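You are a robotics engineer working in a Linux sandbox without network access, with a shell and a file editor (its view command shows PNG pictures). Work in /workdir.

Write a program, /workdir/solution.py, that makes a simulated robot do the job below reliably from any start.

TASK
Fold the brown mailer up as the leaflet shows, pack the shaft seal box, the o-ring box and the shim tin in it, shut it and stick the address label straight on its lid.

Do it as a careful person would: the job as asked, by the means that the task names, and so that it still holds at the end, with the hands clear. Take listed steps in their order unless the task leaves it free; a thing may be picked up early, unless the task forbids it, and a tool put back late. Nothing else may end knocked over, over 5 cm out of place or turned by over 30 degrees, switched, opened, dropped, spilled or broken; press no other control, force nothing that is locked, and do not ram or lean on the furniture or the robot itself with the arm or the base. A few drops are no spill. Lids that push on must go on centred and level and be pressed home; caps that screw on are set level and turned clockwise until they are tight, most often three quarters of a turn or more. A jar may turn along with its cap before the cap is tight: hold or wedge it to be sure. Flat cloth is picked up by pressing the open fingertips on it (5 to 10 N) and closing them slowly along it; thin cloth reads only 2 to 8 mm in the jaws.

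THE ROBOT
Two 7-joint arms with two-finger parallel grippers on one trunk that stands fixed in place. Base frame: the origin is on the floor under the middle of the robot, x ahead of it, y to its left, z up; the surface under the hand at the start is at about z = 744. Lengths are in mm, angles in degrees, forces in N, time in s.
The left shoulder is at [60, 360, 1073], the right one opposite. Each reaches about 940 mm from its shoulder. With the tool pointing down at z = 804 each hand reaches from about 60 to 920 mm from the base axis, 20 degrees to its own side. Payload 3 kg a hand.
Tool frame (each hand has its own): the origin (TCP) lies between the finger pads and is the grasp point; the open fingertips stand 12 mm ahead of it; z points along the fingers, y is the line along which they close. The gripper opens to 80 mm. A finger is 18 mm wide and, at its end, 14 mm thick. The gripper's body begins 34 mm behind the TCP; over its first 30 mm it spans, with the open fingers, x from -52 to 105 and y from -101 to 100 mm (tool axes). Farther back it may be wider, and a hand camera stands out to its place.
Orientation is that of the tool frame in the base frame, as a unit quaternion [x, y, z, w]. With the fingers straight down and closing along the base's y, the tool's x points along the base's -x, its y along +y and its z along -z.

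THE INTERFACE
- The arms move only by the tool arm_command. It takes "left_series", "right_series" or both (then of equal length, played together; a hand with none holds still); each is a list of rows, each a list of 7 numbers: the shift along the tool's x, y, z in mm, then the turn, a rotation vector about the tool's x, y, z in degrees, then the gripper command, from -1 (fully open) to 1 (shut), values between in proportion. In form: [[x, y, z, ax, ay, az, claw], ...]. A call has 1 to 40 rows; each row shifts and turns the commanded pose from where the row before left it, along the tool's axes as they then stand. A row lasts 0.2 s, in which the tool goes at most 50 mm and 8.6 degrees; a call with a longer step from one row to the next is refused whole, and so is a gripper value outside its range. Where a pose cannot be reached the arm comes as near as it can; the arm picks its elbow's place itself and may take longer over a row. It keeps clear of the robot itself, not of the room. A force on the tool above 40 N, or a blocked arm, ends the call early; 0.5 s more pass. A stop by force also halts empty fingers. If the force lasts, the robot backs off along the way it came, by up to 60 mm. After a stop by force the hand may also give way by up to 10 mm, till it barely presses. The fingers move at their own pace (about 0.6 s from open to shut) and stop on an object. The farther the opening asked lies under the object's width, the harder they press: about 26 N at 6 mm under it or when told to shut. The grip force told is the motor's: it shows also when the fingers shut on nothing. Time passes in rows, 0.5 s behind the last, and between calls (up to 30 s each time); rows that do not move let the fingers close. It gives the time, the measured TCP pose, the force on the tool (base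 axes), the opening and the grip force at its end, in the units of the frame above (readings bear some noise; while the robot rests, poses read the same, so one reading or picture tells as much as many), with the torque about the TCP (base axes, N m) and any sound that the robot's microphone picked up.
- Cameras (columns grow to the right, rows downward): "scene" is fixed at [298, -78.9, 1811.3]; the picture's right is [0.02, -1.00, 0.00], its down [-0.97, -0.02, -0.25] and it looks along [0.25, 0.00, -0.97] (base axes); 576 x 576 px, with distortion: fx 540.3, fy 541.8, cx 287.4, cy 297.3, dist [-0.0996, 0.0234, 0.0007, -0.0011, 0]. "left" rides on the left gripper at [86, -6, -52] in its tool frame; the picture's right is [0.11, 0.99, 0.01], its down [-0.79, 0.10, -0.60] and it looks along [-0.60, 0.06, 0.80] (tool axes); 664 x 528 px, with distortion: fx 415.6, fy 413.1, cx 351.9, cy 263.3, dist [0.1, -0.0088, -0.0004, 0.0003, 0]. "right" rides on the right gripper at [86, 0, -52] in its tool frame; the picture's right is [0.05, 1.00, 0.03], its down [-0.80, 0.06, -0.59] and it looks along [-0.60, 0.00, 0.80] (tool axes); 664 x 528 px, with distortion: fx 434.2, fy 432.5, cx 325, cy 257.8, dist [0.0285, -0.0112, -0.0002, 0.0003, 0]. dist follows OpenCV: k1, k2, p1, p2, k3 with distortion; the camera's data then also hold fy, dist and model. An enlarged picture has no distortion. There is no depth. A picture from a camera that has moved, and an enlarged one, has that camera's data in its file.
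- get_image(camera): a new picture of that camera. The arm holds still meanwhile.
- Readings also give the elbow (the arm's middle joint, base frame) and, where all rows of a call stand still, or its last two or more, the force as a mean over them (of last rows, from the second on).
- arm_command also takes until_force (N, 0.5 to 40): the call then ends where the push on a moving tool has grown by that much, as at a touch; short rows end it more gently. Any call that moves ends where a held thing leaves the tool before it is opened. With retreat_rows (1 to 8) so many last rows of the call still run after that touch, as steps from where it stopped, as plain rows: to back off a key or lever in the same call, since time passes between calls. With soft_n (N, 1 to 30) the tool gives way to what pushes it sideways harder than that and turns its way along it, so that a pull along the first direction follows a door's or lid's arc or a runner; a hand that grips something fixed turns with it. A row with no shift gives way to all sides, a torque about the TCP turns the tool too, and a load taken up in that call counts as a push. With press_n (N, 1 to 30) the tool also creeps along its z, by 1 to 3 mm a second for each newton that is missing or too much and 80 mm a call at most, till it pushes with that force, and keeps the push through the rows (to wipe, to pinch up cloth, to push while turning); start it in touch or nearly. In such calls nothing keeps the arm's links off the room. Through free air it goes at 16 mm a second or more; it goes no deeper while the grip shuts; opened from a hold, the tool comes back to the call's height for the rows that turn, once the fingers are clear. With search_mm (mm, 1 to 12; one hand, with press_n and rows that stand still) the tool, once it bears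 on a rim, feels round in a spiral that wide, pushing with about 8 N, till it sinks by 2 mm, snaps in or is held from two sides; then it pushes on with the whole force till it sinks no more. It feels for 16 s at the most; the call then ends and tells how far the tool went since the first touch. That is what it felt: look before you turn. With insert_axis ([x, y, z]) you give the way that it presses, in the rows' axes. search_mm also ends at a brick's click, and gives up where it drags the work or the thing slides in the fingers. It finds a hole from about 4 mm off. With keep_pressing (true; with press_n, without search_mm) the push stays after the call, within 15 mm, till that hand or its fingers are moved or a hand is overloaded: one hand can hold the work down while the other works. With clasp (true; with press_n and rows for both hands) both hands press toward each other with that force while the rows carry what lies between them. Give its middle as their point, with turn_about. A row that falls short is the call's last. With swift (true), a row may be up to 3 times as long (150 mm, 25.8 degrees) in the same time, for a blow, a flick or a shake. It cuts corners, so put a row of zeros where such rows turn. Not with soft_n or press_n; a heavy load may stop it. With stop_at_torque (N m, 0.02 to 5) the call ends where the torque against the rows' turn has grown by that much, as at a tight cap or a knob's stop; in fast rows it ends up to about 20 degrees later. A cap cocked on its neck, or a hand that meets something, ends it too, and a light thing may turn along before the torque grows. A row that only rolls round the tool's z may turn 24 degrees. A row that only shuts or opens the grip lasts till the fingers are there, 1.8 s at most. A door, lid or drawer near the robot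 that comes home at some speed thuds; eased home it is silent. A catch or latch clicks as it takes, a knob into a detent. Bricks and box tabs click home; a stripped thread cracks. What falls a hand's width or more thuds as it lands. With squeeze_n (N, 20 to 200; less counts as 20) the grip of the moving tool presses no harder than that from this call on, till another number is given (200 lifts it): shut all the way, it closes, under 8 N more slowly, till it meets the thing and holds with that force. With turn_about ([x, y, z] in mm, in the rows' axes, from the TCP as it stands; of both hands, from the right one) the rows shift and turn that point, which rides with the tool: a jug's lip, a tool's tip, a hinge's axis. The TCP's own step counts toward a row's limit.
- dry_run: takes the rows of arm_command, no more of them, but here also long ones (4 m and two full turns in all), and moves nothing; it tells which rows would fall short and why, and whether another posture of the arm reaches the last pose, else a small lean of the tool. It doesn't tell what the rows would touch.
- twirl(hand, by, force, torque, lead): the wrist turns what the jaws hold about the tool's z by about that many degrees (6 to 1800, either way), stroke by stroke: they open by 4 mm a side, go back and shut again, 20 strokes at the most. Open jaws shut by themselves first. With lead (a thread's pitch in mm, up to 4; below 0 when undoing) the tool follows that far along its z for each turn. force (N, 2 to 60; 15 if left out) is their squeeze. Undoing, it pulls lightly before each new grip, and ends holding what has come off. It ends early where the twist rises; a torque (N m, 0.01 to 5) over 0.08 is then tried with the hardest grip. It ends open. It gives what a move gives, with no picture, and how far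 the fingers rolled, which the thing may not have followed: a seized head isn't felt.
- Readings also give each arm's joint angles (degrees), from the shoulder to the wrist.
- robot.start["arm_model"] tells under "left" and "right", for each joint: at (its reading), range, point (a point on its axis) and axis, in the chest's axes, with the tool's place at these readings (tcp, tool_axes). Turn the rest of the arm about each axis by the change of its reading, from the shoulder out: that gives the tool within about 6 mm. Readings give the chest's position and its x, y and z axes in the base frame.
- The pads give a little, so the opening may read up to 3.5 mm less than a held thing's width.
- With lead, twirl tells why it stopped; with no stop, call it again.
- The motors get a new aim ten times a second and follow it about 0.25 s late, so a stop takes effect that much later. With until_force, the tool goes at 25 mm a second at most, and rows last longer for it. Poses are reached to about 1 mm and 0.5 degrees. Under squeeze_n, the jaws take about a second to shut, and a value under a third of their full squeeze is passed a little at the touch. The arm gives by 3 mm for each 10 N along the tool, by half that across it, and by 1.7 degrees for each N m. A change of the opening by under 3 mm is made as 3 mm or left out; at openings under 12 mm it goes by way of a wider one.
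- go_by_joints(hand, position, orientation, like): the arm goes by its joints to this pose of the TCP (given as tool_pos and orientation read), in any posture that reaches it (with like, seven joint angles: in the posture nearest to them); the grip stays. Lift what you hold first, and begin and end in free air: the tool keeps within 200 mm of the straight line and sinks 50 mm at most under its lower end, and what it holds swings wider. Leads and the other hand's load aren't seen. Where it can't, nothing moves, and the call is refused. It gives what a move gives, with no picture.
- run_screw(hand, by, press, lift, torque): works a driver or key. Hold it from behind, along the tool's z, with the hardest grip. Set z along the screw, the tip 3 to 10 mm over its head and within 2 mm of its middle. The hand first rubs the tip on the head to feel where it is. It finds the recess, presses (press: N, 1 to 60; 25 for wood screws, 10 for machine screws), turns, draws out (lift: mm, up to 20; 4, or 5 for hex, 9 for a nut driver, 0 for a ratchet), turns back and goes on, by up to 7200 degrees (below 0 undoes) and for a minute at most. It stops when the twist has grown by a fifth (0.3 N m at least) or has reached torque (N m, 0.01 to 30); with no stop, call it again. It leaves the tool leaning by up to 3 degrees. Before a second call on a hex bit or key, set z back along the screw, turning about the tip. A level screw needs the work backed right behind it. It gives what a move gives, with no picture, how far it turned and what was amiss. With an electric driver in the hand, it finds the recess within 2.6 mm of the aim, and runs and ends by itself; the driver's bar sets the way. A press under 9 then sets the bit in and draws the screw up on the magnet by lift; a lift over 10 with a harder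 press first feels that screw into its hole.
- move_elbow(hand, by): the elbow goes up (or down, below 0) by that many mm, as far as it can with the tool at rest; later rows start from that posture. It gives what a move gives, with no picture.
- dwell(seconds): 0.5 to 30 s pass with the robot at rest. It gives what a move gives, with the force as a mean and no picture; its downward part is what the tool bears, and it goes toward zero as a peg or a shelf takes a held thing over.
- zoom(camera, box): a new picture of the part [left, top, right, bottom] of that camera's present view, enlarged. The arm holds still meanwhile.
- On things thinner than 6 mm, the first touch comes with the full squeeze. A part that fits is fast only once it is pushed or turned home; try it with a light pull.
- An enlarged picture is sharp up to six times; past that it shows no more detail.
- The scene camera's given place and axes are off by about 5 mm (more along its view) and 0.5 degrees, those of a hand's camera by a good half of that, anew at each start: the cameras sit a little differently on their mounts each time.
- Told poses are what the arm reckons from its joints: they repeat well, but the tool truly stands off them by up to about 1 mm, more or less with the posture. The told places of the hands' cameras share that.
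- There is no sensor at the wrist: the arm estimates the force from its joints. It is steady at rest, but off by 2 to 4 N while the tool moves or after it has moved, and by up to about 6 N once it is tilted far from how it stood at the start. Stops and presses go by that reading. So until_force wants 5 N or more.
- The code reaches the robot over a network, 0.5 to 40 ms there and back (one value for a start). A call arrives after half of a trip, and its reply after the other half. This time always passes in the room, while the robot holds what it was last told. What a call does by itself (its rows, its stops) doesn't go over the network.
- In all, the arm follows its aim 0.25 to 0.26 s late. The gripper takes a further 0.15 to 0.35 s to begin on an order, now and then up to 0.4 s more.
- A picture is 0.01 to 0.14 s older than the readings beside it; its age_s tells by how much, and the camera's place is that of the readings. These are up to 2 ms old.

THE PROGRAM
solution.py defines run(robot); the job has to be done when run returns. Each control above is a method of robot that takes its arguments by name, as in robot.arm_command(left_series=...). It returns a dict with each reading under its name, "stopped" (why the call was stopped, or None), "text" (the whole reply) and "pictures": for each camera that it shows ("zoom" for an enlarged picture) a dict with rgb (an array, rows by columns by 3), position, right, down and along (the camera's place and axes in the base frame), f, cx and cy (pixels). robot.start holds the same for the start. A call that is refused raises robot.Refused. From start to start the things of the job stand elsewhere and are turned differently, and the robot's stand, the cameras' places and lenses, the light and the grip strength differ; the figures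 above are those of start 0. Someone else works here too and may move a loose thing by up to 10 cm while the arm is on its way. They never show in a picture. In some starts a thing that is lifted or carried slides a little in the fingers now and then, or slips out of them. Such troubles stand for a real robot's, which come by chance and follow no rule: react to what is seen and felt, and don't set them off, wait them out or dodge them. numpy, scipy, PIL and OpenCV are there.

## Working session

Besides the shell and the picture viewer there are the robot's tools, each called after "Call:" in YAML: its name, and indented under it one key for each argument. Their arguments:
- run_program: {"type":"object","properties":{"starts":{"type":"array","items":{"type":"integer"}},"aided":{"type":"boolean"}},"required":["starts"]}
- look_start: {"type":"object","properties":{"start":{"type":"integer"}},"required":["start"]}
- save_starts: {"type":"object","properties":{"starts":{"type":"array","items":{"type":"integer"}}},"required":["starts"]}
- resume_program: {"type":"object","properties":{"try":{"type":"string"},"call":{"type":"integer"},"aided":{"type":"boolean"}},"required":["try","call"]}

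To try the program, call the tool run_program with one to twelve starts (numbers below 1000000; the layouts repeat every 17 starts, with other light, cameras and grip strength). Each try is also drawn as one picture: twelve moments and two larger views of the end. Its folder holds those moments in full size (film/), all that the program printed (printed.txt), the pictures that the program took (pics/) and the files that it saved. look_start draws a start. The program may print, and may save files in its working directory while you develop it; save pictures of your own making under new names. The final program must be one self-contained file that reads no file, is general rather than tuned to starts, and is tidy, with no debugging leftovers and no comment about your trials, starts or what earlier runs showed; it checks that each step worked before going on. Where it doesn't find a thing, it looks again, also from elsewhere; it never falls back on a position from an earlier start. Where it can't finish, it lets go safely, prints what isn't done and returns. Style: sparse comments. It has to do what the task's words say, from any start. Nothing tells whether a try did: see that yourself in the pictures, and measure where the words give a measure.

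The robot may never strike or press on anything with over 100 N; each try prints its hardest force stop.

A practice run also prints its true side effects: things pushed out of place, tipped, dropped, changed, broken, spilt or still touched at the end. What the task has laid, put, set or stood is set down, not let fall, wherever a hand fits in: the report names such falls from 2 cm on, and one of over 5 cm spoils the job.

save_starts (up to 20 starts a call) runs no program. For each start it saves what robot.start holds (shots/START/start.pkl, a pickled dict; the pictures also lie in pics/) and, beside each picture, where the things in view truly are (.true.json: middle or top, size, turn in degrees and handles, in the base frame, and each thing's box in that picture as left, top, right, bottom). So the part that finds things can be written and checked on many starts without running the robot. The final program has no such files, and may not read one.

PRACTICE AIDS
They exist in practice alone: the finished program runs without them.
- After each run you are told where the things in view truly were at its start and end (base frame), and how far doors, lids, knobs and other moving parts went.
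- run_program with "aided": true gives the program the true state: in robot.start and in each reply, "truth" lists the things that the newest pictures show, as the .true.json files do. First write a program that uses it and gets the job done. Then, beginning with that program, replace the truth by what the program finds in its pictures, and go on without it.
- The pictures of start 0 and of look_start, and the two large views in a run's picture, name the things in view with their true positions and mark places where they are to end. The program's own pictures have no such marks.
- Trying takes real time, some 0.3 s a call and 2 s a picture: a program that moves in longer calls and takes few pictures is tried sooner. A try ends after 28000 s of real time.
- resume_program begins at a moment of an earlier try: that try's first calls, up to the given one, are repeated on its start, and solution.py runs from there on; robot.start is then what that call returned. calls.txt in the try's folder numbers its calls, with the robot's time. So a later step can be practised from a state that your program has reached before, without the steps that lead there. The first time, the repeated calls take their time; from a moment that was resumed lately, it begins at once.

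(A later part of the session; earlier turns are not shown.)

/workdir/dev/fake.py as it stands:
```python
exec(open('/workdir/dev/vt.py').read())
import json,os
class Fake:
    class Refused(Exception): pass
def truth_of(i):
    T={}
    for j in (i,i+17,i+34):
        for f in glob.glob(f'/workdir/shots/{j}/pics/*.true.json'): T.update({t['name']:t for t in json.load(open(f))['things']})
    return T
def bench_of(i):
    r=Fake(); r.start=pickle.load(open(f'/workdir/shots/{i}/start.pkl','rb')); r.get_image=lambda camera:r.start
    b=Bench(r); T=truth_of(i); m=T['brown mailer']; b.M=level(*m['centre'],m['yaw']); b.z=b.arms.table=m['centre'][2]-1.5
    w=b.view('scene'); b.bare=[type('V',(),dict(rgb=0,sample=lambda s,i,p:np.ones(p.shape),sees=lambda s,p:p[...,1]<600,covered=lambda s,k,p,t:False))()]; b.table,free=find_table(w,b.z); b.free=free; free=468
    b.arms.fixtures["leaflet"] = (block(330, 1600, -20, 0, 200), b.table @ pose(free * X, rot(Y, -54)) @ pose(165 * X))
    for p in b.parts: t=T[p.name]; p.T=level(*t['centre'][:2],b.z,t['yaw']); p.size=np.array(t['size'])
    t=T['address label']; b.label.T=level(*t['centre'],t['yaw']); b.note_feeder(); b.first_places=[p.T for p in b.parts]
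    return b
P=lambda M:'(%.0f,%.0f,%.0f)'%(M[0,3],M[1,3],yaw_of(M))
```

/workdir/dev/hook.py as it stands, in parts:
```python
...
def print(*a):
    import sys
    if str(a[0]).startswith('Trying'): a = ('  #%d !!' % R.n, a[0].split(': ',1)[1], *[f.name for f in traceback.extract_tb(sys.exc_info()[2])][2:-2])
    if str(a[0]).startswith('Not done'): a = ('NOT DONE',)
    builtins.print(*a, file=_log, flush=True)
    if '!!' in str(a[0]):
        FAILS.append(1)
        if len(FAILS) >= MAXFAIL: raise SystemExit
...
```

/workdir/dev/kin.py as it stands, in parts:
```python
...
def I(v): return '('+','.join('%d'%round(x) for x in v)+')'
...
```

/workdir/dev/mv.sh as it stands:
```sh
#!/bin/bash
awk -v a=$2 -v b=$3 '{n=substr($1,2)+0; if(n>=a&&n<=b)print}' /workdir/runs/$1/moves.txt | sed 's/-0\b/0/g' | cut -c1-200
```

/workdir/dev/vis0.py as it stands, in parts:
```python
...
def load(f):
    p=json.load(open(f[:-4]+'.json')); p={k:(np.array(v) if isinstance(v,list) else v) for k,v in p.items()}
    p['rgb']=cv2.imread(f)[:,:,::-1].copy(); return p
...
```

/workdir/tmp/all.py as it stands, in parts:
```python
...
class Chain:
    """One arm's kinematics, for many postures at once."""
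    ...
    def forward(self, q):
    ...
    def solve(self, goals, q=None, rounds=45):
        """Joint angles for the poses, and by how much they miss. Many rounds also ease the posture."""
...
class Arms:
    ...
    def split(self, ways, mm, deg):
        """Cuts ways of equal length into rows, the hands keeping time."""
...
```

Call:
run_program:
  starts: [0,1,2,3,4,8]
  aided: true

```text
start 0: the program ran to its end; ended at 254 s after 162 calls; force stops 0; side effects: none; picture: runs/080_start0/film.png
truly, at the start (base frame, mm): brown mailer middle [491.0, -153.0, 746.0], turned -80.0 degrees; shaft seal box middle [556.0, 132.0, 754.0], turned -136.0 degrees; brown mailer inside top [495.0, -152.0, 747.0], turned -80.0 degrees; o-ring box middle [678.0, 228.0, 753.0], turned -42.0 degrees; shim tin middle [584.0, 208.0, 752.0], turned -35.0 degrees; address label middle [621.0, -365.0, 819.0], turned -129.0 degrees; brown mailer right outer wall middle [513.0, -276.0, 746.0], turned to -0.0 degrees (shut 90.0, open 0.0); brown mailer right wall top middle [519.0, -310.0, 746.0], turned to 0.0 degrees (shut 90.0, open 0.0); brown mailer right inner wall middle [525.0, -344.0, 746.0], turned to 0.0 degrees (shut 90.0, open 0.0); brown mailer right front ear middle [424.0, -283.0, 746.0], turned to -0.0 degrees (shut 90.0, open 0.0); brown mailer right back ear middle [599.0, -251.0, 746.0], turned to 0.0 degrees (shut 90.0, open 0.0); brown mailer front wall middle [402.0, -169.0, 746.0], turned to 0.0 degrees (shut 90.0, open 0.0); brown mailer back wall middle [580.0, -136.0, 746.0], turned to -0.0 degrees (shut 90.0, open 0.0); label feeder middle [653.0, -391.0, 782.0], turned -129.0 degrees; brown mailer right lid wing middle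 [687.0, -224.0, 746.0], turned to 0.0 degrees (shut 90.0, open 0.0); brown mailer lid middle [667.0, -121.0, 746.0], turned to -0.0 degrees (shut 90.0, open 0.0)
truly, at the end (base frame, mm): brown mailer middle [457.0, -121.0, 746.0], turned -86.0 degrees; shaft seal box middle [500.0, 441.0, 754.0], turned -136.0 degrees; brown mailer inside top [461.0, -121.0, 747.0], turned -86.0 degrees; o-ring box middle [660.0, 400.0, 753.0], turned -40.0 degrees; shim tin middle [781.0, 441.0, 752.0], turned -35.0 degrees; address label middle [621.0, -365.0, 819.0], turned -129.0 degrees; brown mailer right front ear middle [399.0, -242.0, 775.0], turned to 0.0 degrees (shut 90.0, open 0.0); brown mailer front wall middle [390.0, -127.0, 776.0], turned to 74.0 degrees (shut 90.0, open 0.0); brown mailer right outer wall middle [467.0, -246.0, 746.0], turned to -0.0 degrees (shut 90.0, open 0.0); brown mailer right wall top middle [470.0, -281.0, 746.0], turned to 0.0 degrees (shut 90.0, open 0.0); brown mailer right inner wall middle [473.0, -315.0, 746.0], turned to 0.0 degrees (shut 90.0, open 0.0); brown mailer right back ear middle [555.0, -230.0, 746.0], turned to 0.1 degrees (shut 90.0, open 0.0); brown mailer back wall middle [548.0, -114.0, 746.0], turned to -0.0 degrees (shut 90.0, open 0.0); brown mailer left front ear middle [381.0, -11.0, 775.0], turned to 0.0 degrees (shut 90.0, open 0.0); brown mailer left outer wall middle [448.0, 3.0, 746.0], turned to 0.6 degrees (shut 90.0, open 0.0); brown mailer right lid wing middle [645.0, -212.0, 746.0], turned to 0.1 degrees (shut 90.0, open 0.0)
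truly, parts that move: brown mailer right outer wall turns from 90 (shut) to 0 (open) degrees: -0 at the start, -0 to -0 on the way, -0 at the end; brown mailer right wall top turns from 90 (shut) to 0 (open) degrees: 0 at the start, 0 to 0 on the way, 0 at the end; brown mailer right inner wall turns from 90 (shut) to 0 (open) degrees: 0 at the start, 0 to 0 on the way, 0 at the end; brown mailer right front ear turns from 90 (shut) to 0 (open) degrees: -0 at the start, -0 to 0.1 on the way, 0 at the end; brown mailer right back ear turns from 90 (shut) to 0 (open) degrees: 0 at the start, 0 to 0.1 on the way, 0.1 at the end; brown mailer front wall turns from 90 (shut) to 0 (open) degrees: 0 at the start, 0 to 127.5 on the way, 74 at the end; brown mailer back wall turns from 90 (shut) to 0 (open) degrees: -0 at the start, -0 to -0 on the way, -0 at the end; brown mailer right lid wing turns from 90 (shut) to 0 (open) degrees: 0 at the start, 0 to 0.1 on the way, 0.1 at the end

start 1: the program ran to its end; ended at 1120 s after 762 calls; force stops 1, the hardest at 63 N; side effects: none; picture: runs/080_start1/film.png
truly, at the start (base frame, mm): brown mailer middle [491.0, 109.0, 738.0], turned -174.0 degrees; shaft seal box middle [460.0, 314.0, 746.0], turned 170.0 degrees; brown mailer inside top [492.0, 105.0, 740.0], turned -174.0 degrees; o-ring box middle [638.0, 330.0, 746.0], turned -61.0 degrees; shim tin middle [386.0, 312.0, 746.0], turned -145.0 degrees; address label middle [342.0, -312.0, 812.0], turned -103.0 degrees; brown mailer left lid wing middle [615.0, -59.0, 738.0], turned to 0.0 degrees (shut 90.0, open 0.0); brown mailer left back ear middle [616.0, 33.0, 738.0], turned to 0.0 degrees (shut 90.0, open 0.0); brown mailer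 lid middle [511.0, -70.0, 738.0], turned to -0.0 degrees (shut 90.0, open 0.0); brown mailer back wall middle [501.0, 19.0, 738.0], turned to -0.0 degrees (shut 90.0, open 0.0); brown mailer tuck flap middle [520.0, -154.0, 738.0], turned to -0.0 degrees (shut 90.0, open 0.0); brown mailer left outer wall middle [615.0, 122.0, 738.0], turned to -0.0 degrees (shut 90.0, open 0.0); brown mailer left wall top middle [650.0, 126.0, 738.0], turned to 0.0 degrees (shut 90.0, open 0.0); mailer leaflet middle [875.0, -53.0, 870.0], turned -98.0 degrees; brown mailer left inner wall middle [684.0, 130.0, 738.0], turned to 0.0 degrees (shut 90.0, open 0.0); brown mailer right lid wing middle [406.0, -82.0, 738.0], turned to 0.0 degrees (shut 90.0, open 0.0)
truly, at the end (base frame, mm): brown mailer middle [529.0, -52.0, 738.0], turned -106.0 degrees; address label middle [524.0, -70.0, 801.0], turned -106.0 degrees; label feeder middle [382.0, -321.0, 774.0], turned -103.0 degrees; brown mailer left wall top middle [555.0, 35.0, 802.0], turned to 81.2 degrees (shut 90.0, open 0.0); brown mailer right wall top middle [504.0, -138.0, 802.0], turned to 80.6 degrees (shut 90.0, open 0.0); brown mailer left front ear middle [523.0, 44.0, 769.0], turned to 89.5 degrees (shut 90.0, open 0.0); brown mailer left outer wall middle [556.0, 38.0, 770.0], turned to 89.6 degrees (shut 90.0, open 0.0); brown mailer left lid wing middle [553.0, 26.0, 776.0], turned to 91.6 degrees (shut 90.0, open 0.0); brown mailer left inner wall middle [554.0, 31.0, 772.0], turned to 98.1 degrees (shut 90.0, open 0.0); brown mailer right outer wall middle [503.0, -142.0, 770.0], turned to 89.6 degrees (shut 90.0, open 0.0); brown mailer right lid wing middle [507.0, -131.0, 776.0], turned to 89.1 degrees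 (shut 90.0, open 0.0); brown mailer right inner wall middle [505.0, -135.0, 772.0], turned to 98.6 degrees (shut 90.0, open 0.0); brown mailer lid middle [530.0, -52.0, 799.0], turned to 91.5 degrees (shut 90.0, open 0.0); brown mailer front wall middle [472.0, -35.0, 770.0], turned to 89.4 degrees (shut 90.0, open 0.0); brown mailer tuck flap middle [475.0, -36.0, 769.0], turned to 88.1 degrees (shut 90.0, open 0.0); brown mailer back wall middle [585.0, -68.0, 770.0], turned to 90.8 degrees (shut 90.0, open 0.0)
truly, parts that move: brown mailer left lid wing turns from 90 (shut) to 0 (open) degrees: 0 at the start, -0.4 to 158 on the way, 91.6 at the end; brown mailer left back ear turns from 90 (shut) to 0 (open) degrees: 0 at the start, -39.2 to 152.4 on the way, 89.5 at the end; brown mailer lid turns from 90 (shut) to 0 (open) degrees: -0 at the start, -114 to 91.5 on the way, 91.5 at the end; brown mailer back wall turns from 90 (shut) to 0 (open) degrees: -0 at the start, -0.1 to 151 on the way, 90.8 at the end; brown mailer tuck flap turns from 90 (shut) to 0 (open) degrees: -0 at the start, -0.4 to 132.6 on the way, 88.1 at the end; brown mailer left outer wall turns from 90 (shut) to 0 (open) degrees: -0 at the start, -0 to 90.4 on the way, 89.6 at the end; brown mailer left wall top turns from 90 (shut) to 0 (open) degrees: 0 at the start, 0 to 99.2 on the way, 81.2 at the end; brown mailer left inner wall turns from 90 (shut) to 0 (open) degrees: 0 at the start, 0 to 109.7 on the way, 98.1 at the end

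start 2: the program ran to its end; ended at 876 s after 596 calls; force stops 0; side effects: none; picture: runs/080_start2/film.png
truly, at the start (base frame, mm): brown mailer middle [507.0, 47.0, 738.0], turned -101.0 degrees; shaft seal box middle [405.0, 345.0, 746.0], turned -42.0 degrees; brown mailer inside top [511.0, 46.0, 739.0], turned -101.0 degrees; o-ring box middle [531.0, 398.0, 745.0], turned -133.0 degrees; shim tin middle [661.0, 313.0, 745.0], turned 175.0 degrees; address label middle [680.0, -230.0, 811.0], turned -50.0 degrees; label feeder middle [711.0, -204.0, 774.0], turned -50.0 degrees; brown mailer right lid wing middle [663.0, -91.0, 738.0], turned to 0.0 degrees (shut 90.0, open 0.0); brown mailer right back ear middle [572.0, -85.0, 738.0], turned to 0.0 degrees (shut 90.0, open 0.0); brown mailer lid middle [683.0, 12.0, 738.0], turned to -0.0 degrees (shut 90.0, open 0.0); brown mailer back wall middle [596.0, 29.0, 738.0], turned to -0.0 degrees (shut 90.0, open 0.0); brown mailer tuck flap middle [766.0, -4.0, 738.0], turned to -0.0 degrees (shut 90.0, open 0.0); brown mailer right outer wall middle [483.0, -76.0, 738.0], turned to -0.0 degrees (shut 90.0, open 0.0); brown mailer right wall top middle [476.0, -110.0, 738.0], turned to 0.0 degrees (shut 90.0, open 0.0); brown mailer right inner wall middle [469.0, -144.0, 738.0], turned to 0.0 degrees (shut 90.0, open 0.0); brown mailer left inner wall middle [544.0, 237.0, 738.0], turned to 0.0 degrees (shut 90.0, open 0.0)
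truly, at the end (base frame, mm): brown mailer middle [532.0, 252.0, 738.0], turned -90.0 degrees; shaft seal box middle [562.0, 280.0, 749.0], turned 0.0 degrees; brown mailer inside top [536.0, 252.0, 739.0], turned -90.0 degrees; o-ring box middle [538.0, 221.0, 748.0], turned 180.0 degrees; brown mailer right lid wing middle [640.0, 169.0, 840.0], turned to 87.5 degrees (shut 90.0, open 0.0); brown mailer right wall top middle [532.0, 162.0, 801.0], turned to 81.0 degrees (shut 90.0, open 0.0); brown mailer left wall top middle [531.0, 342.0, 801.0], turned to 81.2 degrees (shut 90.0, open 0.0); brown mailer left lid wing middle [640.0, 335.0, 840.0], turned to 88.1 degrees (shut 90.0, open 0.0); brown mailer right outer wall middle [532.0, 158.0, 770.0], turned to 89.6 degrees (shut 90.0, open 0.0); brown mailer left outer wall middle [531.0, 345.0, 770.0], turned to 89.6 degrees (shut 90.0, open 0.0); brown mailer right inner wall middle [532.0, 166.0, 771.0], turned to 98.2 degrees (shut 90.0, open 0.0); brown mailer right front ear middle [499.0, 162.0, 768.0], turned to 89.5 degrees (shut 90.0, open 0.0); brown mailer left inner wall middle [531.0, 338.0, 771.0], turned to 98.1 degrees (shut 90.0, open 0.0); brown mailer left front ear middle [499.0, 342.0, 768.0], turned to 89.5 degrees (shut 90.0, open 0.0); brown mailer left back ear middle [564.0, 342.0, 768.0], turned to 89.5 degrees (shut 90.0, open 0.0); blue work t-shirt middle [502.0, 790.0, 778.0], its own corners (two of the hem, then the upper outer ends) [[370.0, 770.0, 738.0], [506.0, 807.0, 738.0], [421.0, 676.0, 740.0], [414.0, 835.0, 737.0]], the middle of its top edge [636.0, 778.0, 745.0], 13% lying open
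truly, parts that move: brown mailer right lid wing turns from 90 (shut) to 0 (open) degrees: 0 at the start, 0 to 148.4 on the way, 87.5 at the end; brown mailer right back ear turns from 90 (shut) to 0 (open) degrees: 0 at the start, -36.3 to 150.6 on the way, 89.5 at the end; brown mailer lid turns from 90 (shut) to 0 (open) degrees: -0 at the start, -114.9 to 16.7 on the way, -72.5 at the end; brown mailer back wall turns from 90 (shut) to 0 (open) degrees: -0 at the start, -0 to 150.3 on the way, 89.6 at the end; brown mailer tuck flap turns from 90 (shut) to 0 (open) degrees: -0 at the start, -3.8 to 133.9 on the way, 78.8 at the end; brown mailer right outer wall turns from 90 (shut) to 0 (open) degrees: -0 at the start, -0 to 90.4 on the way, 89.6 at the end; brown mailer right wall top turns from 90 (shut) to 0 (open) degrees: 0 at the start, -0.2 to 97.1 on the way, 81 at the end; brown mailer right inner wall turns from 90 (shut) to 0 (open) degrees: 0 at the start, 0 to 109.1 on the way, 98.2 at the end

start 3: the program ran to its end; ended at 231 s after 158 calls; force stops 13, the hardest at 50 N; side effects: none; picture: runs/080_start3/film.png
truly, at the start (base frame, mm): brown mailer middle [557.0, -10.0, 749.0], turned 43.0 degrees; shaft seal box middle [350.0, 300.0, 757.0], turned 125.0 degrees; brown mailer inside top [555.0, -7.0, 751.0], turned 43.0 degrees; o-ring box middle [479.0, 342.0, 757.0], turned 1.0 degrees; shim tin middle [562.0, 287.0, 757.0], turned 91.0 degrees; brown mailer left outer wall middle [466.0, -95.0, 749.0], turned to -0.0 degrees (shut 90.0, open 0.0); brown mailer left wall top middle [440.0, -119.0, 749.0], turned to 0.0 degrees (shut 90.0, open 0.0); brown mailer left back ear middle [412.0, -23.0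, 749.0], turned to 0.0 degrees (shut 90.0, open 0.0); brown mailer left inner wall middle [415.0, -142.0, 749.0], turned to 0.0 degrees (shut 90.0, open 0.0); brown mailer left front ear middle [533.0, -154.0, 749.0], turned to -0.0 degrees (shut 90.0, open 0.0); brown mailer back wall middle [496.0, 57.0, 749.0], turned to -0.0 degrees (shut 90.0, open 0.0); brown mailer front wall middle [619.0, -76.0, 749.0], turned to 0.0 degrees (shut 90.0, open 0.0); brown mailer left lid wing middle [358.0, 51.0, 749.0], turned to 0.0 degrees (shut 90.0, open 0.0); brown mailer lid middle [436.0, 122.0, 749.0], turned to -0.0 degrees (shut 90.0, open 0.0); brown mailer tuck flap middle [378.0, 184.0, 749.0], turned to -0.0 degrees (shut 90.0, open 0.0); brown mailer right lid wing middle [513.0, 194.0, 749.0], turned to 0.0 degrees (shut 90.0, open 0.0)
truly, at the end (base frame, mm): brown mailer middle [496.0, -23.0, 749.0], turned 25.0 degrees; shaft seal box middle [401.0, 560.0, 757.0], turned 124.0 degrees; brown mailer inside top [494.0, -19.0, 751.0], turned 25.0 degrees; o-ring box middle [479.0, 342.0, 757.0], turned 1.0 degrees; shim tin middle [560.0, 500.0, 757.0], turned 91.0 degrees; address label middle [513.0, -346.0, 823.0], turned -117.0 degrees; label feeder middle [549.0, -364.0, 785.0], turned -117.0 degrees; brown mailer tuck flap middle [384.0, 217.0, 749.0], turned to 0.0 degrees (shut 90.0, open 0.0); brown mailer left front ear middle [428.0, -153.0, 749.0], turned to 0.0 degrees (shut 90.0, open 0.0); brown mailer right lid wing middle [515.0, 185.0, 749.0], turned to 0.0 degrees (shut 90.0, open 0.0); brown mailer lid middle [420.0, 140.0, 749.0], turned to -0.0 degrees (shut 90.0, open 0.0); brown mailer left wall top middle [351.0, -90.0, 749.0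], turned to -0.0 degrees (shut 90.0, open 0.0); brown mailer left inner wall middle [320.0, -105.0, 749.0], turned to 0.0 degrees (shut 90.0, open 0.0); brown mailer left outer wall middle [382.0, -76.0, 749.0], turned to 0.0 degrees (shut 90.0, open 0.0); brown mailer front wall middle [534.0, -105.0, 749.0], turned to 0.0 degrees (shut 90.0, open 0.0); brown mailer left lid wing middle [324.0, 96.0, 749.0], turned to 0.0 degrees (shut 90.0, open 0.0)
truly, parts that move: brown mailer left outer wall turns from 90 (shut) to 0 (open) degrees: -0 at the start, -0 to 0.1 on the way, 0 at the end; brown mailer left wall top turns from 90 (shut) to 0 (open) degrees: 0 at the start, 0 to 0 on the way, -0 at the end; brown mailer left back ear turns from 90 (shut) to 0 (open) degrees: 0 at the start, 0 to 0 on the way, 0 at the end; brown mailer left inner wall turns from 90 (shut) to 0 (open) degrees: 0 at the start, 0 to 0 on the way, 0 at the end; brown mailer left front ear turns from 90 (shut) to 0 (open) degrees: -0 at the start, -0 to -0 on the way, 0 at the end; brown mailer back wall turns from 90 (shut) to 0 (open) degrees: -0 at the start, -0 to -0 on the way, -0 at the end; brown mailer front wall turns from 90 (shut) to 0 (open) degrees: 0 at the start, 0 to 0 on the way, 0 at the end; brown mailer left lid wing turns from 90 (shut) to 0 (open) degrees: 0 at the start, 0 to 0 on the way, 0 at the end

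start 4: the program ran to its end; ended at 719 s after 490 calls; force stops 0; side effects: none; picture: runs/080_start4/film.png
truly, at the start (base frame, mm): brown mailer middle [380.0, -17.0, 735.0], turned -104.0 degrees; shaft seal box middle [433.0, 348.0, 743.0], turned 133.0 degrees; brown mailer inside top [384.0, -18.0, 737.0], turned -104.0 degrees; o-ring box middle [620.0, 299.0, 742.0], turned 139.0 degrees; shim tin middle [624.0, 193.0, 743.0], turned 170.0 degrees; address label middle [527.0, -319.0, 809.0], turned -120.0 degrees; brown mailer right lid wing middle [529.0, -162.0, 735.0], turned to 0.0 degrees (shut 90.0, open 0.0); brown mailer lid middle [554.0, -60.0, 735.0], turned to -0.0 degrees (shut 90.0, open 0.0); brown mailer back wall middle [468.0, -39.0, 735.0], turned to -0.0 degrees (shut 90.0, open 0.0); brown mailer right back ear middle [438.0, -151.0, 735.0], turned to 0.0 degrees (shut 90.0, open 0.0); brown mailer tuck flap middle [637.0, -81.0, 735.0], turned to -0.0 degrees (shut 90.0, open 0.0); brown mailer left lid wing middle [580.0, 42.0, 735.0], turned to 0.0 degrees (shut 90.0, open 0.0); label feeder middle [562.0, -339.0, 771.0], turned -120.0 degrees; brown mailer right outer wall middle [350.0, -138.0, 735.0], turned to -0.0 degrees (shut 90.0, open 0.0); brown mailer left back ear middle [494.0, 74.0, 735.0], turned to 0.0 degrees (shut 90.0, open 0.0); brown mailer left inner wall middle [427.0, 172.0, 735.0], turned to 0.0 degrees (shut 90.0, open 0.0)
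truly, at the end (base frame, mm): brown mailer middle [380.0, -17.0, 735.0], turned -104.0 degrees; shaft seal box middle [433.0, 348.0, 743.0], turned 133.0 degrees; brown mailer inside top [384.0, -18.0, 737.0], turned -104.0 degrees; o-ring box middle [620.0, 299.0, 742.0], turned 139.0 degrees; shim tin middle [624.0, 193.0, 743.0], turned 170.0 degrees; address label middle [527.0, -319.0, 809.0], turned -120.0 degrees; brown mailer left inner wall middle [427.0, 172.0, 735.0], turned to 0.0 degrees (shut 90.0, open 0.0); brown mailer right inner wall middle [333.0, -205.0, 735.0], turned to 0.0 degrees (shut 90.0, open 0.0); brown mailer left wall top middle [418.0, 138.0, 735.0], turned to 0.0 degrees (shut 90.0, open 0.0); brown mailer left front ear middle [321.0, 117.0, 735.0], turned to -0.0 degrees (shut 90.0, open 0.0); label feeder middle [562.0, -339.0, 771.0], turned -120.0 degrees; brown mailer right wall top middle [341.0, -172.0, 735.0], turned to 0.0 degrees (shut 90.0, open 0.0); brown mailer left outer wall middle [410.0, 105.0, 735.0], turned to -0.0 degrees (shut 90.0, open 0.0); brown mailer right outer wall middle [350.0, -138.0, 735.0], turned to -0.0 degrees (shut 90.0, open 0.0); brown mailer right back ear middle [438.0, -151.0, 735.0], turned to 0.0 degrees (shut 90.0, open 0.0); brown mailer left back ear middle [494.0, 74.0, 735.0], turned to 0.0 degrees (shut 90.0, open 0.0)
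truly, parts that move: brown mailer right lid wing turns from 90 (shut) to 0 (open) degrees: 0 at the start, 0 to 0 on the way, 0 at the end; brown mailer lid turns from 90 (shut) to 0 (open) degrees: -0 at the start, -0 to -0 on the way, -0 at the end; brown mailer back wall turns from 90 (shut) to 0 (open) degrees: -0 at the start, -0 to -0 on the way, -0 at the end; brown mailer right back ear turns from 90 (shut) to 0 (open) degrees: 0 at the start, 0 to 0 on the way, 0 at the end; brown mailer tuck flap turns from 90 (shut) to 0 (open) degrees: -0 at the start, -0 to -0 on the way, -0 at the end; brown mailer left lid wing turns from 90 (shut) to 0 (open) degrees: 0 at the start, 0 to 0 on the way, 0 at the end; brown mailer right outer wall turns from 90 (shut) to 0 (open) degrees: -0 at the start, -0 to -0 on the way, -0 at the end; brown mailer left back ear turns from 90 (shut) to 0 (open) degrees: 0 at the start, 0 to 0 on the way, 0 at the end

start 8: the program ran to its end; ended at 1015 s after 695 calls; force stops 1, the hardest at 40 N; side effects: none; picture: runs/080_start8/film.png
truly, at the start (base frame, mm): brown mailer middle [427.0, 191.0, 745.0], turned -91.0 degrees; shaft seal box middle [556.0, 434.0, 752.0], turned 62.0 degrees; brown mailer inside top [431.0, 191.0, 746.0], turned -91.0 degrees; o-ring box middle [361.0, 470.0, 751.0], turned 55.0 degrees; shim tin middle [445.0, 505.0, 752.0], turned -96.0 degrees; address label middle [456.0, -200.0, 818.0], turned -78.0 degrees; brown mailer left inner wall middle [428.0, 385.0, 745.0], turned to 0.0 degrees (shut 90.0, open 0.0); brown mailer right lid wing middle [606.0, 83.0, 745.0], turned to 0.0 degrees (shut 90.0, open 0.0); brown mailer right back ear middle [515.0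, 74.0, 745.0], turned to 0.0 degrees (shut 90.0, open 0.0); brown mailer left wall top middle [428.0, 350.0, 745.0], turned to 0.0 degrees (shut 90.0, open 0.0); brown mailer left outer wall middle [428.0, 316.0, 745.0], turned to -0.0 degrees (shut 90.0, open 0.0); label feeder middle [496.0, -191.0, 781.0], turned -78.0 degrees; brown mailer right wall top middle [425.0, 31.0, 745.0], turned to 0.0 degrees (shut 90.0, open 0.0); brown mailer right inner wall middle [425.0, -4.0, 745.0], turned to 0.0 degrees (shut 90.0, open 0.0); brown mailer lid middle [606.0, 189.0, 745.0], turned to -0.0 degrees (shut 90.0, open 0.0); brown mailer right outer wall middle [425.0, 66.0, 745.0], turned to -0.0 degrees (shut 90.0, open 0.0)
truly, at the end (base frame, mm): brown mailer middle [530.0, 68.0, 745.0], turned -105.0 degrees; address label middle [524.0, 49.0, 807.0], turned -106.0 degrees; label feeder middle [495.0, -191.0, 781.0], turned -79.0 degrees; brown mailer left wall top middle [554.0, 155.0, 808.0], turned to 87.4 degrees (shut 90.0, open 0.0); brown mailer right wall top middle [506.0, -19.0, 808.0], turned to 80.8 degrees (shut 90.0, open 0.0); brown mailer left outer wall middle [555.0, 158.0, 776.0], turned to 89.6 degrees (shut 90.0, open 0.0); brown mailer left lid wing middle [553.0, 147.0, 782.0], turned to 89.5 degrees (shut 90.0, open 0.0); brown mailer left inner wall middle [553.0, 151.0, 777.0], turned to 91.9 degrees (shut 90.0, open 0.0); brown mailer right outer wall middle [505.0, -22.0, 776.0], turned to 89.6 degrees (shut 90.0, open 0.0); brown mailer right lid wing middle [510.0, -10.0, 782.0], turned to 93.7 degrees (shut 90.0, open 0.0); brown mailer right inner wall middle [507.0, -16.0, 778.0], turned to 98.5 degrees (shut 90.0, open 0.0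); brown mailer lid middle [531.0, 68.0, 805.0], turned to 91.5 degrees (shut 90.0, open 0.0); brown mailer front wall middle [473.0, 83.0, 776.0], turned to 89.4 degrees (shut 90.0, open 0.0); brown mailer tuck flap middle [476.0, 83.0, 775.0], turned to 88.1 degrees (shut 90.0, open 0.0); brown mailer back wall middle [586.0, 52.0, 776.0], turned to 90.8 degrees (shut 90.0, open 0.0); mailer leaflet middle [873.0, 226.0, 876.0], turned -84.0 degrees
truly, parts that move: brown mailer left inner wall turns from 90 (shut) to 0 (open) degrees: 0 at the start, 0 to 108.9 on the way, 91.9 at the end; brown mailer right lid wing turns from 90 (shut) to 0 (open) degrees: 0 at the start, 0 to 158.9 on the way, 93.7 at the end; brown mailer right back ear turns from 90 (shut) to 0 (open) degrees: 0 at the start, -47.3 to 149.7 on the way, 89.5 at the end; brown mailer left wall top turns from 90 (shut) to 0 (open) degrees: 0 at the start, 0 to 98.2 on the way, 87.4 at the end; brown mailer left outer wall turns from 90 (shut) to 0 (open) degrees: -0 at the start, -0 to 90 on the way, 89.6 at the end; brown mailer right wall top turns from 90 (shut) to 0 (open) degrees: 0 at the start, -0.2 to 99 on the way, 80.8 at the end; brown mailer right inner wall turns from 90 (shut) to 0 (open) degrees: 0 at the start, 0 to 109.6 on the way, 98.5 at the end; brown mailer lid turns from 90 (shut) to 0 (open) degrees: -0 at the start, -113.8 to 91.5 on the way, 91.5 at the end
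```

```bash
cd /workdir && cat > dev/bad.sh <<'EOF'
#!/bin/bash
# only the notable lines of the last run's logs
cd /workdir; n=${1:-$(ls runs | tail -1 | cut -c1-3)}
for d in runs/${n}_*; do echo "== ${d#runs/}"; sed -E 's/ r[RL][0-9]+\/[0-9]+!//g' $d/log.txt | awk '/^\[/{s=$1} /!|STOP|SHORT|heard|find|hand|label|end |NOT|Error|File|line /{print s, $0}' | tr -s ' ' | cut -c1-220; done
EOF
chmod +x dev/bad.sh; dev/bad.sh
```

```text
== 080_start0
[1] #62 SHORT [('right', '(-96,67,92,161,-81,69,-30)', ', approached as far as the arm can: row 1')]
[2] #100 !! the o-ring box is not gripped take clear_for
[2] #142 STOP row 8 (right hand): the arm was blocked (arm near the robot's body)
[2] #142 !! an arm is blocked take carry play travel
[2] #144 SHORT [('right', '(-96,20,94,173,-36,-3,-62)', ', approached as far as the arm can: row 1')]
[2] #145 SHORT [('right', '(-96,20,94,173,-36,-3,-62)', ', approached as far as the arm can: row 1')]
[2] #152 STOP row 7 (right hand): the arm was blocked (arm near the robot's body)
[2] #152 !! an arm is blocked take carry play travel
[2] #154 SHORT [('right', '(-102,23,99,173,-36,1,-63)', ', approached as far as the arm can: row 1')]
[2] #161 STOP row 7 (right hand): the arm was blocked (arm near the robot's body)
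[2] #161 !! an arm is blocked take carry play travel
[2] end #161 t254 cpu 36 real 362
== 080_start1
[3] #209 SHORT [('left', '(-108,31,132,170,-69,17,11)', ', approached as far as the arm can: row 1')]
[3] #288 !! the side wall's tabs did not click home
[3] #316 look 0.93,0.93 B89/90 L7/5 T9 feR72/85! beR92
[4] #424 !! the side wall's tabs did not click home
[4] #428 look 0.81,0.92 feL85/90! sL90/90 iL65/110!
[4] #439 look 0.95 feL85/90! iL65/110!
[4] #444 look 0.94 B90/90 L-12 T5 feL85/90! beL85 iL65/109!
[5] #488 STOP row 15 (right hand): 63 N 
[10] #612 heard thud
[10] #612 STOP row 6 (left hand): the held thing left the tool
[10] #616 find shim tin False 
[10] #619 !! the shim tin is not in the mailer
[10] #627 find shim tin False 
[12] #702 SHORT [('right', '(-122,75,121,172,-57,79,24)', ', approached as far as the arm can: row 1')]
[12] #723 in hand [ -0.8 1.5 0.1 -0.5 -43.7] 0.92 86 -1 10
[13] label [ 19.1 -0.2 -179.8] [18.7 0.2 0. ]
[13] end #762 t1120 cpu 64 real 2619
== 080_start2
[0] #44 find o-ring box True err (-1,-0,0,1) size (-3,-1,-0)
[0] #44 find shaft seal box True err (-1,0,-0,1) size (-4,-3,-0)
[4] #261 look 0.97 sR94/90!
[4] #321 STOP row 5 (left hand): the held thing left the tool
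[10] #477 find shim tin False 
[10] #487 find shim tin False 
[10] #490 find shim tin False 
[10] #498 find shim tin False 
[10] #504 find shim tin False 
[10] #512 find shim tin False 
[10] #513 !! the shim tin is not found put_in
[10] #521 find shim tin False 
[10] #527 find shim tin False 
[10] #531 find shim tin False 
[10] #539 find shim tin False 
[10] #546 find shim tin False 
[10] #555 find shim tin False 
[10] #556 !! the shim tin is not found put_in
[10] #564 find shim tin False 
[10] #569 find shim tin False 
[10] #572 find shim tin False 
[10] #580 find shim tin False 
[10] #585 find shim tin False 
[10] #593 find shim tin False 
[10] #594 !! the shim tin is not found put_in
[10] NOT DONE
[10] end #596 t876 cpu 50 real 1877
== 080_start3
[1] #64 SHORT [('left', '(-111,30,102,166,-57,36,-9)', ', approached as far as the arm can: row 1')]
[1] #66 SHORT [('left', '(-113,22,110,170,-52,27,-9)', ', approached as far as the arm can: row 1')]
[1] #68 SHORT [('left', '(-113,22,110,170,-52,27,-9)', ', approached as far as the arm can: row 1')]
[1] #70 SHORT [('left', '(-115,22,112,171,-51,26,-10)', ', approached as far as the arm can: row 1')]
[1] #71 SHORT [('left', '(-115,22,112,171,-51,26,-10)', ', approached as far as the arm can: row 1')]
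[1] #104 STOP row 3 (right hand): 40 N 
[1] #105 STOP row 20 (left hand): 40 N 
[1] #106 STOP row 11 (left hand): 40 N 
[1] #107 STOP row 2 (left hand): 40 N 
[1] #107 !! an arm is blocked
[1] #124 STOP row 3 (right hand): 50 N 
[1] #125 STOP row 14 (left hand): 44 N 
[1] #126 STOP row 5 (left hand): 47 N 
[1] #127 STOP row 6 (left hand): 40 N 
[1] #127 !! an arm is blocked
[1] #139 SHORT [('left', '(-76,22,102,167,-53,28,41)', ', approached as far as the arm can: row 1')]
[1] #144 SHORT [('left', '(-76,22,102,167,-53,28,41)', ', approached as far as the arm can: row 1')]
[1] #147 STOP row 5 (left hand): 47 N 
[1] #148 STOP row 2 (left hand): 50 N 
[1] #149 STOP row 2 (left hand): 48 N 
[1] #150 STOP row 2 (left hand): 40 N 
[1] #150 !! an arm is blocked
[1] NOT DONE
[1] #151 STOP stopped (left hand): 40 N 
[1] #151 SHORT [('left', '(-43,41,60,158,-92,35,67)', ', approached as far as the arm can: row 1')]
[1] end #155 t231 cpu 22 real 274
== 080_start4
[1] #178 !! the blank does not come to the table's edge
[1] #319 !! the blank does not come to the table's edge
[1] #464 !! the blank does not come to the table's edge
[1] NOT DONE
[1] end #472 t719 cpu 97 real 832
== 080_start8
[1] #60 SHORT [('left', '(-132,21,98,166,-53,27,-108)', ', approached as far as the arm can: row 1')]
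[1] #62 SHORT [('left', '(-132,21,98,166,-53,27,-108)', ', approached as far as the arm can: row 1')]
[1] #64 SHORT [('left', '(-136,16,103,167,-45,23,-13)', ', approached as far as the arm can: row 1')]
[1] #66 SHORT [('left', '(-132,21,98,166,-54,27,71)', ', approached as far as the arm can: row 1')]
[1] #67 SHORT [('left', '(-132,21,98,166,-54,27,71)', ', approached as far as the arm can: row 1')]
[1] #125 STOP row 4 (left hand): 40 N 
[3] #222 SHORT [('left', '(-126,25,108,173,-45,3,-53)', "row 1: the arm would meet the robot's body; short by 42.0 mm and 2.0 degrees)")]
[3] #223 SHORT [('left', '(-126,25,108,173,-45,3,-53)', ', approached as far as the arm can: row 1')]
[3] #223 !! a pose was out of reach take carry play travel go move <lambda>
[3] #224 SHORT [('left', '(-126,25,108,173,-45,3,-53)', ', approached as far as the arm can: row 1')]
[3] #233 STOP row 1 (left hand): the arm was blocked (arm near the robot's body)
[3] #233 SHORT [('left', '(-122,26,102,171,-44,5,-56)', "row 1: the arm would meet the robot's body; short by 15.0 mm and 1.0 degrees)")]
[3] #233 !! an arm is blocked take carry play travel
[3] #234 SHORT [('left', '(-122,26,102,171,-44,5,-56)', ', approached as far as the arm can: row 1')]
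[3] #243 SHORT [('left', '(-65,32,79,173,37,-31,-110)', ', approached as far as the arm can: row 1')]
[4] #404 STOP row 8 (left hand): the held thing left the tool
[5] #442 SHORT [('left', '(-79,11,62,133,-163,-33,104)', 'row 4: joint 5, 6 at its end (1 is at the shoulder); short by 13.0 mm and 3.0 degrees)')]
[12] #653 in hand [ -0.3 1.8 0.3 0.2 -43.3] 0.82 87 -1 0
[13] label [ 20.9 -2.1 -179.9] [19.9 -0.9 -1. ]
[13] end #692 t1015 cpu 54 real 2301
```

```bash
cd /workdir; head -14 runs/080_start4/log.txt | cut -c1-160; dev/mv.sh 080_start4 36 66 | cut -c1-140
```

```text
[0] #0 t0 
[1] #51 t80 (256,-2,-0) z735.7
  #51 route (379,-16,-104) -> (360,10,-100)
  #66 look 0.10,0.94,0.94 moved(22,23,-4)
  #89 look 0.15,0.93,0.93 moved(22,23,-4)
  #111 look 0.17,0.93,0.93 moved(22,23,-4)
  #132 look 0.11,0.93,0.93 moved(22,23,-4)
  #153 look 0.15,0.93,0.93 moved(22,23,-4)
  #174 look 0.10,0.93,0.93 moved(22,23,-4)
  #178 !! the blank does not come to the table's edge
  #202 look 0.11,0.93,0.93 moved(22,23,-4)
  #223 look 0.18,0.94,0.94 moved(22,23,-4)
  #247 look 0.12,0.93,0.93 moved(22,23,-4)
  #269 look 0.10,0.93,0.93 moved(22,23,-4)
#36  l(-263,-84,311) f(1,-2,0) g80 j13 R(2,53,285) f(-1,-2,0) g80 j42 M(-7,-7,-10)/0 t0 
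#38  l(-262,-84,311) f(2,-1,-1) g80 j13 R(22,66,185) f(0,-2,0) g80 j44 M(-7,-7,-10)/0 t0 
#40  l(-262,-84,311) f(1,-2,-1) g80 j13 R(5,81,244) f(1,-1,-2) g80 j40 M(-7,-7,-10)/0 t0 
#42  l(-263,-84,311) f(0,-2,0) g80 j13 R(57,76,256) f(-2,-2,-2) g80 j35 M(-7,-7,-10)/0 t0 
#43  l(-262,-84,311) f(1,-2,0) g80 j13 R(239,58,299) f(0,-2,0) g80 j15 M(-7,-7,-10)/0 t0 
#44 move_elbow l(-263,-84,311) f(1,-2,-1) g80 j13 R(238,58,298) f(-1,0,0) g80 j16 M(-7,-7,-10)/0 t0 
#45  l(-262,-84,310) f(1,-1,0) g80 j13 R(290,54,311) f(-1,-1,0) g80 j14 M(-7,-7,-10)/0 t0 
#46 move_elbow l(-262,-84,311) f(0,-1,-1) g80 j13 R(290,54,311) f(-1,-1,1) g80 j14 M(-7,-7,-10)/0 t0 
#47  L(-538,87,383) f(0,1,-2) g80 j35 r(297,63,319) f(-1,-1,1) g80 j14 M(1,1,-2)/0 t0 
#49  L(-262,-85,311) f(1,-2,1) g80 j12 r(297,63,319) f(1,0,0) g80 j14 M(1,1,-2)/0 t0 
#50  l(-262,-85,311) f(1,-2,0) g80 j12 R(290,55,312) f(0,-1,1) g80 j12 M(1,1,-2)/0 t0 
#51 move_elbow l(-262,-85,311) f(1,-2,0) g80 j12 R(290,55,312) f(0,-1,1) g80 j12 M(1,1,-2)/0 t0 
#52  L(-262,-85,311) f(1,-2,1) g80 j12 r(290,55,312) f(0,-1,1) g80 j12 M(1,1,-2)/0 t0 
#53 move_elbow L(-262,-85,311) f(1,-2,0) g80 j12 r(290,55,312) f(0,-1,1) g80 j12 M(1,1,-2)/0 t0 
#54  l(-262,-85,311) f(1,-2,1) g80 j12 R(290,55,312) f(0,-1,1) g80 j12 M(1,1,-2)/0 t0 
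#55 move_elbow l(-262,-85,311) f(1,-2,1) g80 j12 R(290,55,312) f(1,-1,1) g80 j12 M(1,1,-2)/0 t0 
#56  L(-161,-82,88) f(1,-1,0) g0 j15 r(290,55,311) f(0,-1,-1) g80 j12 M(1,1,-2)/0 t0 
#57 move_elbow L(-160,-82,88) f(0,-1,-1) g0 j15 r(290,55,311) f(0,-1,0) g80 j12 M(1,1,-2)/0 t0 
#58  l(-160,-82,88) f(1,-1,0) g0 j15 R(101,248,89) f(1,-1,1) g0 j40 M(1,1,-2)/0 t0 
#62  L(-160,-82,9) f(1,-2,0) g0 j20 R(101,248,10) f(0,0,1) g0 j39 M(0,1,-2)/0 t0 
#63  L(-161,-82,-1) f(1,-2,0) g0 j21 R(102,248,0) f(-1,-1,0) g0 j38 M(0,1,-2)/0 t0 
#64  L(-172,-110,-1) f(0,0,0) g0 j17 R(60,226,0) f(0,-1,0) g0 j40 M(0,1,-2)/0 t0 
#65  L(-160,-80,0) f(1,0,-1) g0 j16 R(101,247,0) f(0,0,0) g0 j40 M(23,24,-2)/-4 t0 
#66  L(-160,-80,108) f(0,0,0) g0 j-18 R(101,247,109) f(-1,-1,0) g0 j40 M(23,24,-2)/-4 t0 
```

```bash
cd /workdir && grep -v "SHORT\|STOP" runs/080_start3/log.txt | head -14 | cut -c1-160; dev/mv.sh 080_start3 98 108 | cut -c1-150
```

```text
[0] #0 t0 
[1] #49 t71 (263,-25,-6) z746.4
  #49 route (557,-10,43) -> (372,18,-106)
  #56 aside shim tin (561,286,-0) -> (560,500,-0)
  #78 aside shaft seal box (349,300,34) -> (400,560,34)
  #107 !! an arm is blocked
  #109 look 0.97 moved(-35,20,-12)
  #127 !! an arm is blocked
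  #129 look 0.96 moved(-21,8,-6)
  #150 !! an arm is blocked
NOT DONE
end #155 t231 cpu 22 real 274
#98 move_elbow l(101,249,88) f(1,1,0) g0 j27 R(-167,-82,88) f(2,0,2) g0 j35 M(0,0,1)/0 t0 
#102  L(101,248,10) f(0,2,1) g0 j31 R(-167,-82,10) f(-1,-2,2) g0 j39 M(1,0,1)/0 t0 
#103  L(101,248,1) f(2,3,5) g0 j32 R(-167,-82,0) f(-3,-1,3) g0 j39 M(1,0,1)/0 t0 
#104  L(99,247,1) f(0,1,-1) g0 j32 R(-165,-80,0) f(-1,0,1) g0 j40 M(1,0,1)/0 t0 
#105  L(100,245,1) f(0,0,0) g0 j32 R(-202,-35,0) f(1,-1,1) g0 j31 M(-25,14,1)/-8 t0 
#106  L(109,239,1) f(1,3,-2) g0 j34 R(-216,-17,1) f(1,0,1) g0 j28 M(-34,20,1)/-12 t0 
#107  L(109,238,1) f(0,2,0) g0 j34 R(-216,-16,0) f(1,0,1) g0 j28 M(-34,20,1)/-12 t0 
#108  L(150,289,311) f(0,2,-1) g80 j29 r(-216,-16,0) f(1,-1,1) g0 j28 M(-34,20,1)/-12 t0 
```

```bash
cd /workdir && export OMP_NUM_THREADS=1 && cat > dev/q.py <<'EOF'
exec(open('/workdir/dev/kin.py').read().split("if __name__")[0])
run,a,z,h=sys.argv[1],int(sys.argv[2]),int(sys.argv[3]),sys.argv[4]
d=pickle.load(open(f'/workdir/runs/{run}/looks.pkl','rb')); c=Chain(d['ik'][0]['start'],h); last=None
calls=open(f'/workdir/runs/{run}/calls.txt').read().split('\n')
S={s['n']:s for s in d['ik']}
for n in range(a,z+1):
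    line=[l for l in calls if l.strip().startswith(str(n)+' ') or l.strip().startswith(str(n)+':')]
    if line and ('elbow' in line[0] or 'joints' in line[0]) and h in line[0]: print('   ',line[0][:90])
    if n in S:
        r=S[n]['reading']; q=np.array(r[h+'_joint angles'])
        if last is None or np.abs(q-last).max()>1:
            e=c.solve([S[n]['arms']['aim'][h]])[0]
            print(n,I(r[h+'_tool_pos']),'q',I(q),'elbow',I(r[h+'_elbow']),I(c.forward(q[None])[1][0,3]),'easy',I(e[0]),I(c.forward(e)[1][0,3]))
        last=q
EOF
python3 dev/q.py 080_start0 132 146 right; python3 dev/q.py 080_start8 52 68 left; sed -n '58,61p' runs/080_start8/calls.txt | cut -c1-200
```

```text
133 (440,-408,1068) q (-122,70,117,146,-40,73,-53) elbow (-26,-640,1218) (-26,-640,1218) easy (-120,73,116,146,-42,75,-51) (-22,-649,1201)
142 (388,-233,871) q (-96,20,94,173,-36,-3,-62) elbow (131,-472,1371) (131,-472,1372) easy (-96,51,82,165,-90,27,-26) (116,-621,1261)
146 (439,-409,1068) q (-131,56,121,148,-26,65,-65) elbow (-43,-586,1286) (-42,-586,1286) easy (-120,73,116,146,-42,75,-51) (-22,-649,1201)
52 (557,433,765) q (-70,51,56,128,-71,43,9) elbow (217,597,1234) (217,597,1234) easy (-67,48,53,129,-68,40,8) (224,581,1248)
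54 (600,581,775) q (-76,56,55,113,-65,49,-12) elbow (195,625,1208) (195,625,1208) easy (-73,53,52,114,-61,46,-13) (204,613,1221)
55 (600,581,765) q (-75,57,54,113,-66,48,-11) elbow (199,626,1203) (199,626,1202) easy (-72,54,50,113,-62,45,-13) (207,614,1215)
57 (599,580,834) q (-81,52,62,116,-60,53,-14) elbow (175,616,1239) (176,616,1239) easy (-78,48,59,116,-56,50,-16) (182,604,1252)
59 (362,471,844) q (-132,21,98,166,-53,27,-109) elbow (51,492,1371) (51,493,1371) easy (-128,51,89,163,-78,53,-94) (-27,607,1268)
63 (362,471,844) q (-142,13,111,168,-37,20,-18) elbow (75,447,1388) (75,447,1387) easy (-128,50,89,163,-77,52,7) (-25,603,1274)
65 (362,471,844) q (-143,12,113,168,-36,20,59) elbow (77,443,1388) (77,443,1388) easy (-128,48,89,163,-77,50,85) (-21,598,1281)
68 (362,470,784) q (-80,17,44,162,-66,13,83) elbow (142,499,1357) (142,499,1357) easy (-103,31,63,160,-81,28,91) (87,568,1323)
58 89.1 s arm_command
59 93.2 s arm_command
60 94.0 s move_elbow
61 94.1 s get_image
```

```bash
cd /workdir && sed -n '133,147p' runs/080_start0/calls.txt | tr '\n' ';'; echo; dev/mv.sh 080_start0 133 142 | cut -c1-120;  sed -n '58,69p' runs/080_start8/calls.txt | tr '\n' ';'; ls runs/080_start8; python3 - <<'EOF'
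import pickle
d=pickle.load(open('/workdir/runs/080_start0/looks.pkl','rb'))
print([s for s in d['ik'] if s['n']==142][0]['reading']['text'][:700])
EOF
```

```text
133 202.7 s arm_command;134 203.6 s arm_command;135 204.8 s arm_command;136 207.5 s arm_command;137 211.4 s arm_command;138 212.5 s arm_command;139 214.1 s arm_command;140 215.2 s arm_command;141 218.2 s arm_command;142 222.9 s arm_command;143 223.7 s arm_command;144 224.5 s move_elbow;145 226.7 s move_elbow;146 228.6 s arm_command;147 229.8 s move_elbow;
#133  L(-318,153,87) f(0,0,-1) g59 j48 r(279,-39,311) f(-2,-1,-1) g80 j28 M(-1,-1,0)/-1 t0 
#134  L(-318,152,27) f(0,-1,0) g59 j46 r(280,-40,311) f(-1,-2,1) g80 j28 M(-1,-1,0)/-1 t0 
#135  L(-318,152,7) f(-1,-1,-1) g59 j44 r(279,-40,311) f(-2,-1,0) g80 j28 M(-1,-1,0)/-1 t0 
#136  L(-318,152,7) f(-1,-1,-1) g42 j44 r(279,-39,311) f(-2,-2,0) g80 j28 M(-1,-1,0)/-1 t0 
#137  L(-534,367,17) f(-2,-1,0) g42 j29 r(279,-40,311) f(-2,-1,1) g80 j28 M(-1,-1,0)/-1 t0 
#138  L(-534,367,8) f(-1,-1,-1) g42 j28 r(279,-39,311) f(-2,-1,0) g80 j28 M(-1,-1,0)/-1 t0 
#139  L(-534,367,8) f(-1,-1,-1) g51 j28 r(279,-39,311) f(-2,-1,0) g80 j28 M(-1,-1,0)/-1 t0 
#140  L(-534,367,77) f(-1,0,0) g51 j34 r(279,-39,311) f(-3,0,0) g80 j28 M(-1,-1,0)/-1 t0 
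#141  L(-288,7,311) f(0,0,1) g80 j26 r(279,-40,311) f(-2,-2,0) g80 j28 M(-1,-1,0)/-1 t0 
#142  l(-289,8,311) f(0,0,0) g80 j26 R(102,-76,114) f(-1,0,1) g44 j-3 M(-1,-1,0)/-1 t0 
58 89.1 s arm_command;59 93.2 s arm_command;60 94.0 s move_elbow;61 94.1 s get_image;62 95.2 s move_elbow;63 98.3 s arm_command;64 99.3 s move_elbow;65 101.8 s arm_command;66 103.0 s move_elbow;67 103.9 s move_elbow;68 105.6 s arm_command;69 107.0 s move_elbow;calls.txt
film
film.png
log.txt
looks.pkl
moves.txt
pics
printed.txt
solution.py
state_0.pkl
state_1.pkl
state_10.pkl
state_11.pkl
state_12.pkl
state_13.pkl
state_2.pkl
state_3.pkl
state_4.pkl
state_5.pkl
state_6.pkl
state_7.pkl
state_8.pkl
state_9.pkl
time: 222.9
left_tool_pos: [442.0, 171.4, 1068.3]
left_orientation: [0.621, 0.76, -0.121, 0.146]
left_ft_force: [0.2, 0.3, 0.5]
left_wrist_torque: [0.14, -0.02, -0.08]
left_grip_width: 80.1
left_gripper_force: 0.0
left_joint angles: [-91.3, 59.0, 117.1, 147.8, -43.0, 56.5, -22.5]
left_elbow: [128.0, 613.1, 1267.9]
right_tool_pos: [388.0, -233.2, 870.6]
right_orientation: [0.718, -0.664, -0.05, -0.204]
right_ft_force: [-0.4, 1.2, 0.9]
right_wrist_torque: [-0.07, -0.1, 0.07]
right_grip_width: 43.8
right_gripper_force: 0.0
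right_joint angles: [-96.0, 20.3, 94.2, 172.7, -35.5, -2.6, -62.4]
right_elbow: [131.1, -472.0, 1371.0]
right joints allow a turn about the tool's z of: [190.0, 0.0]
chest po
```

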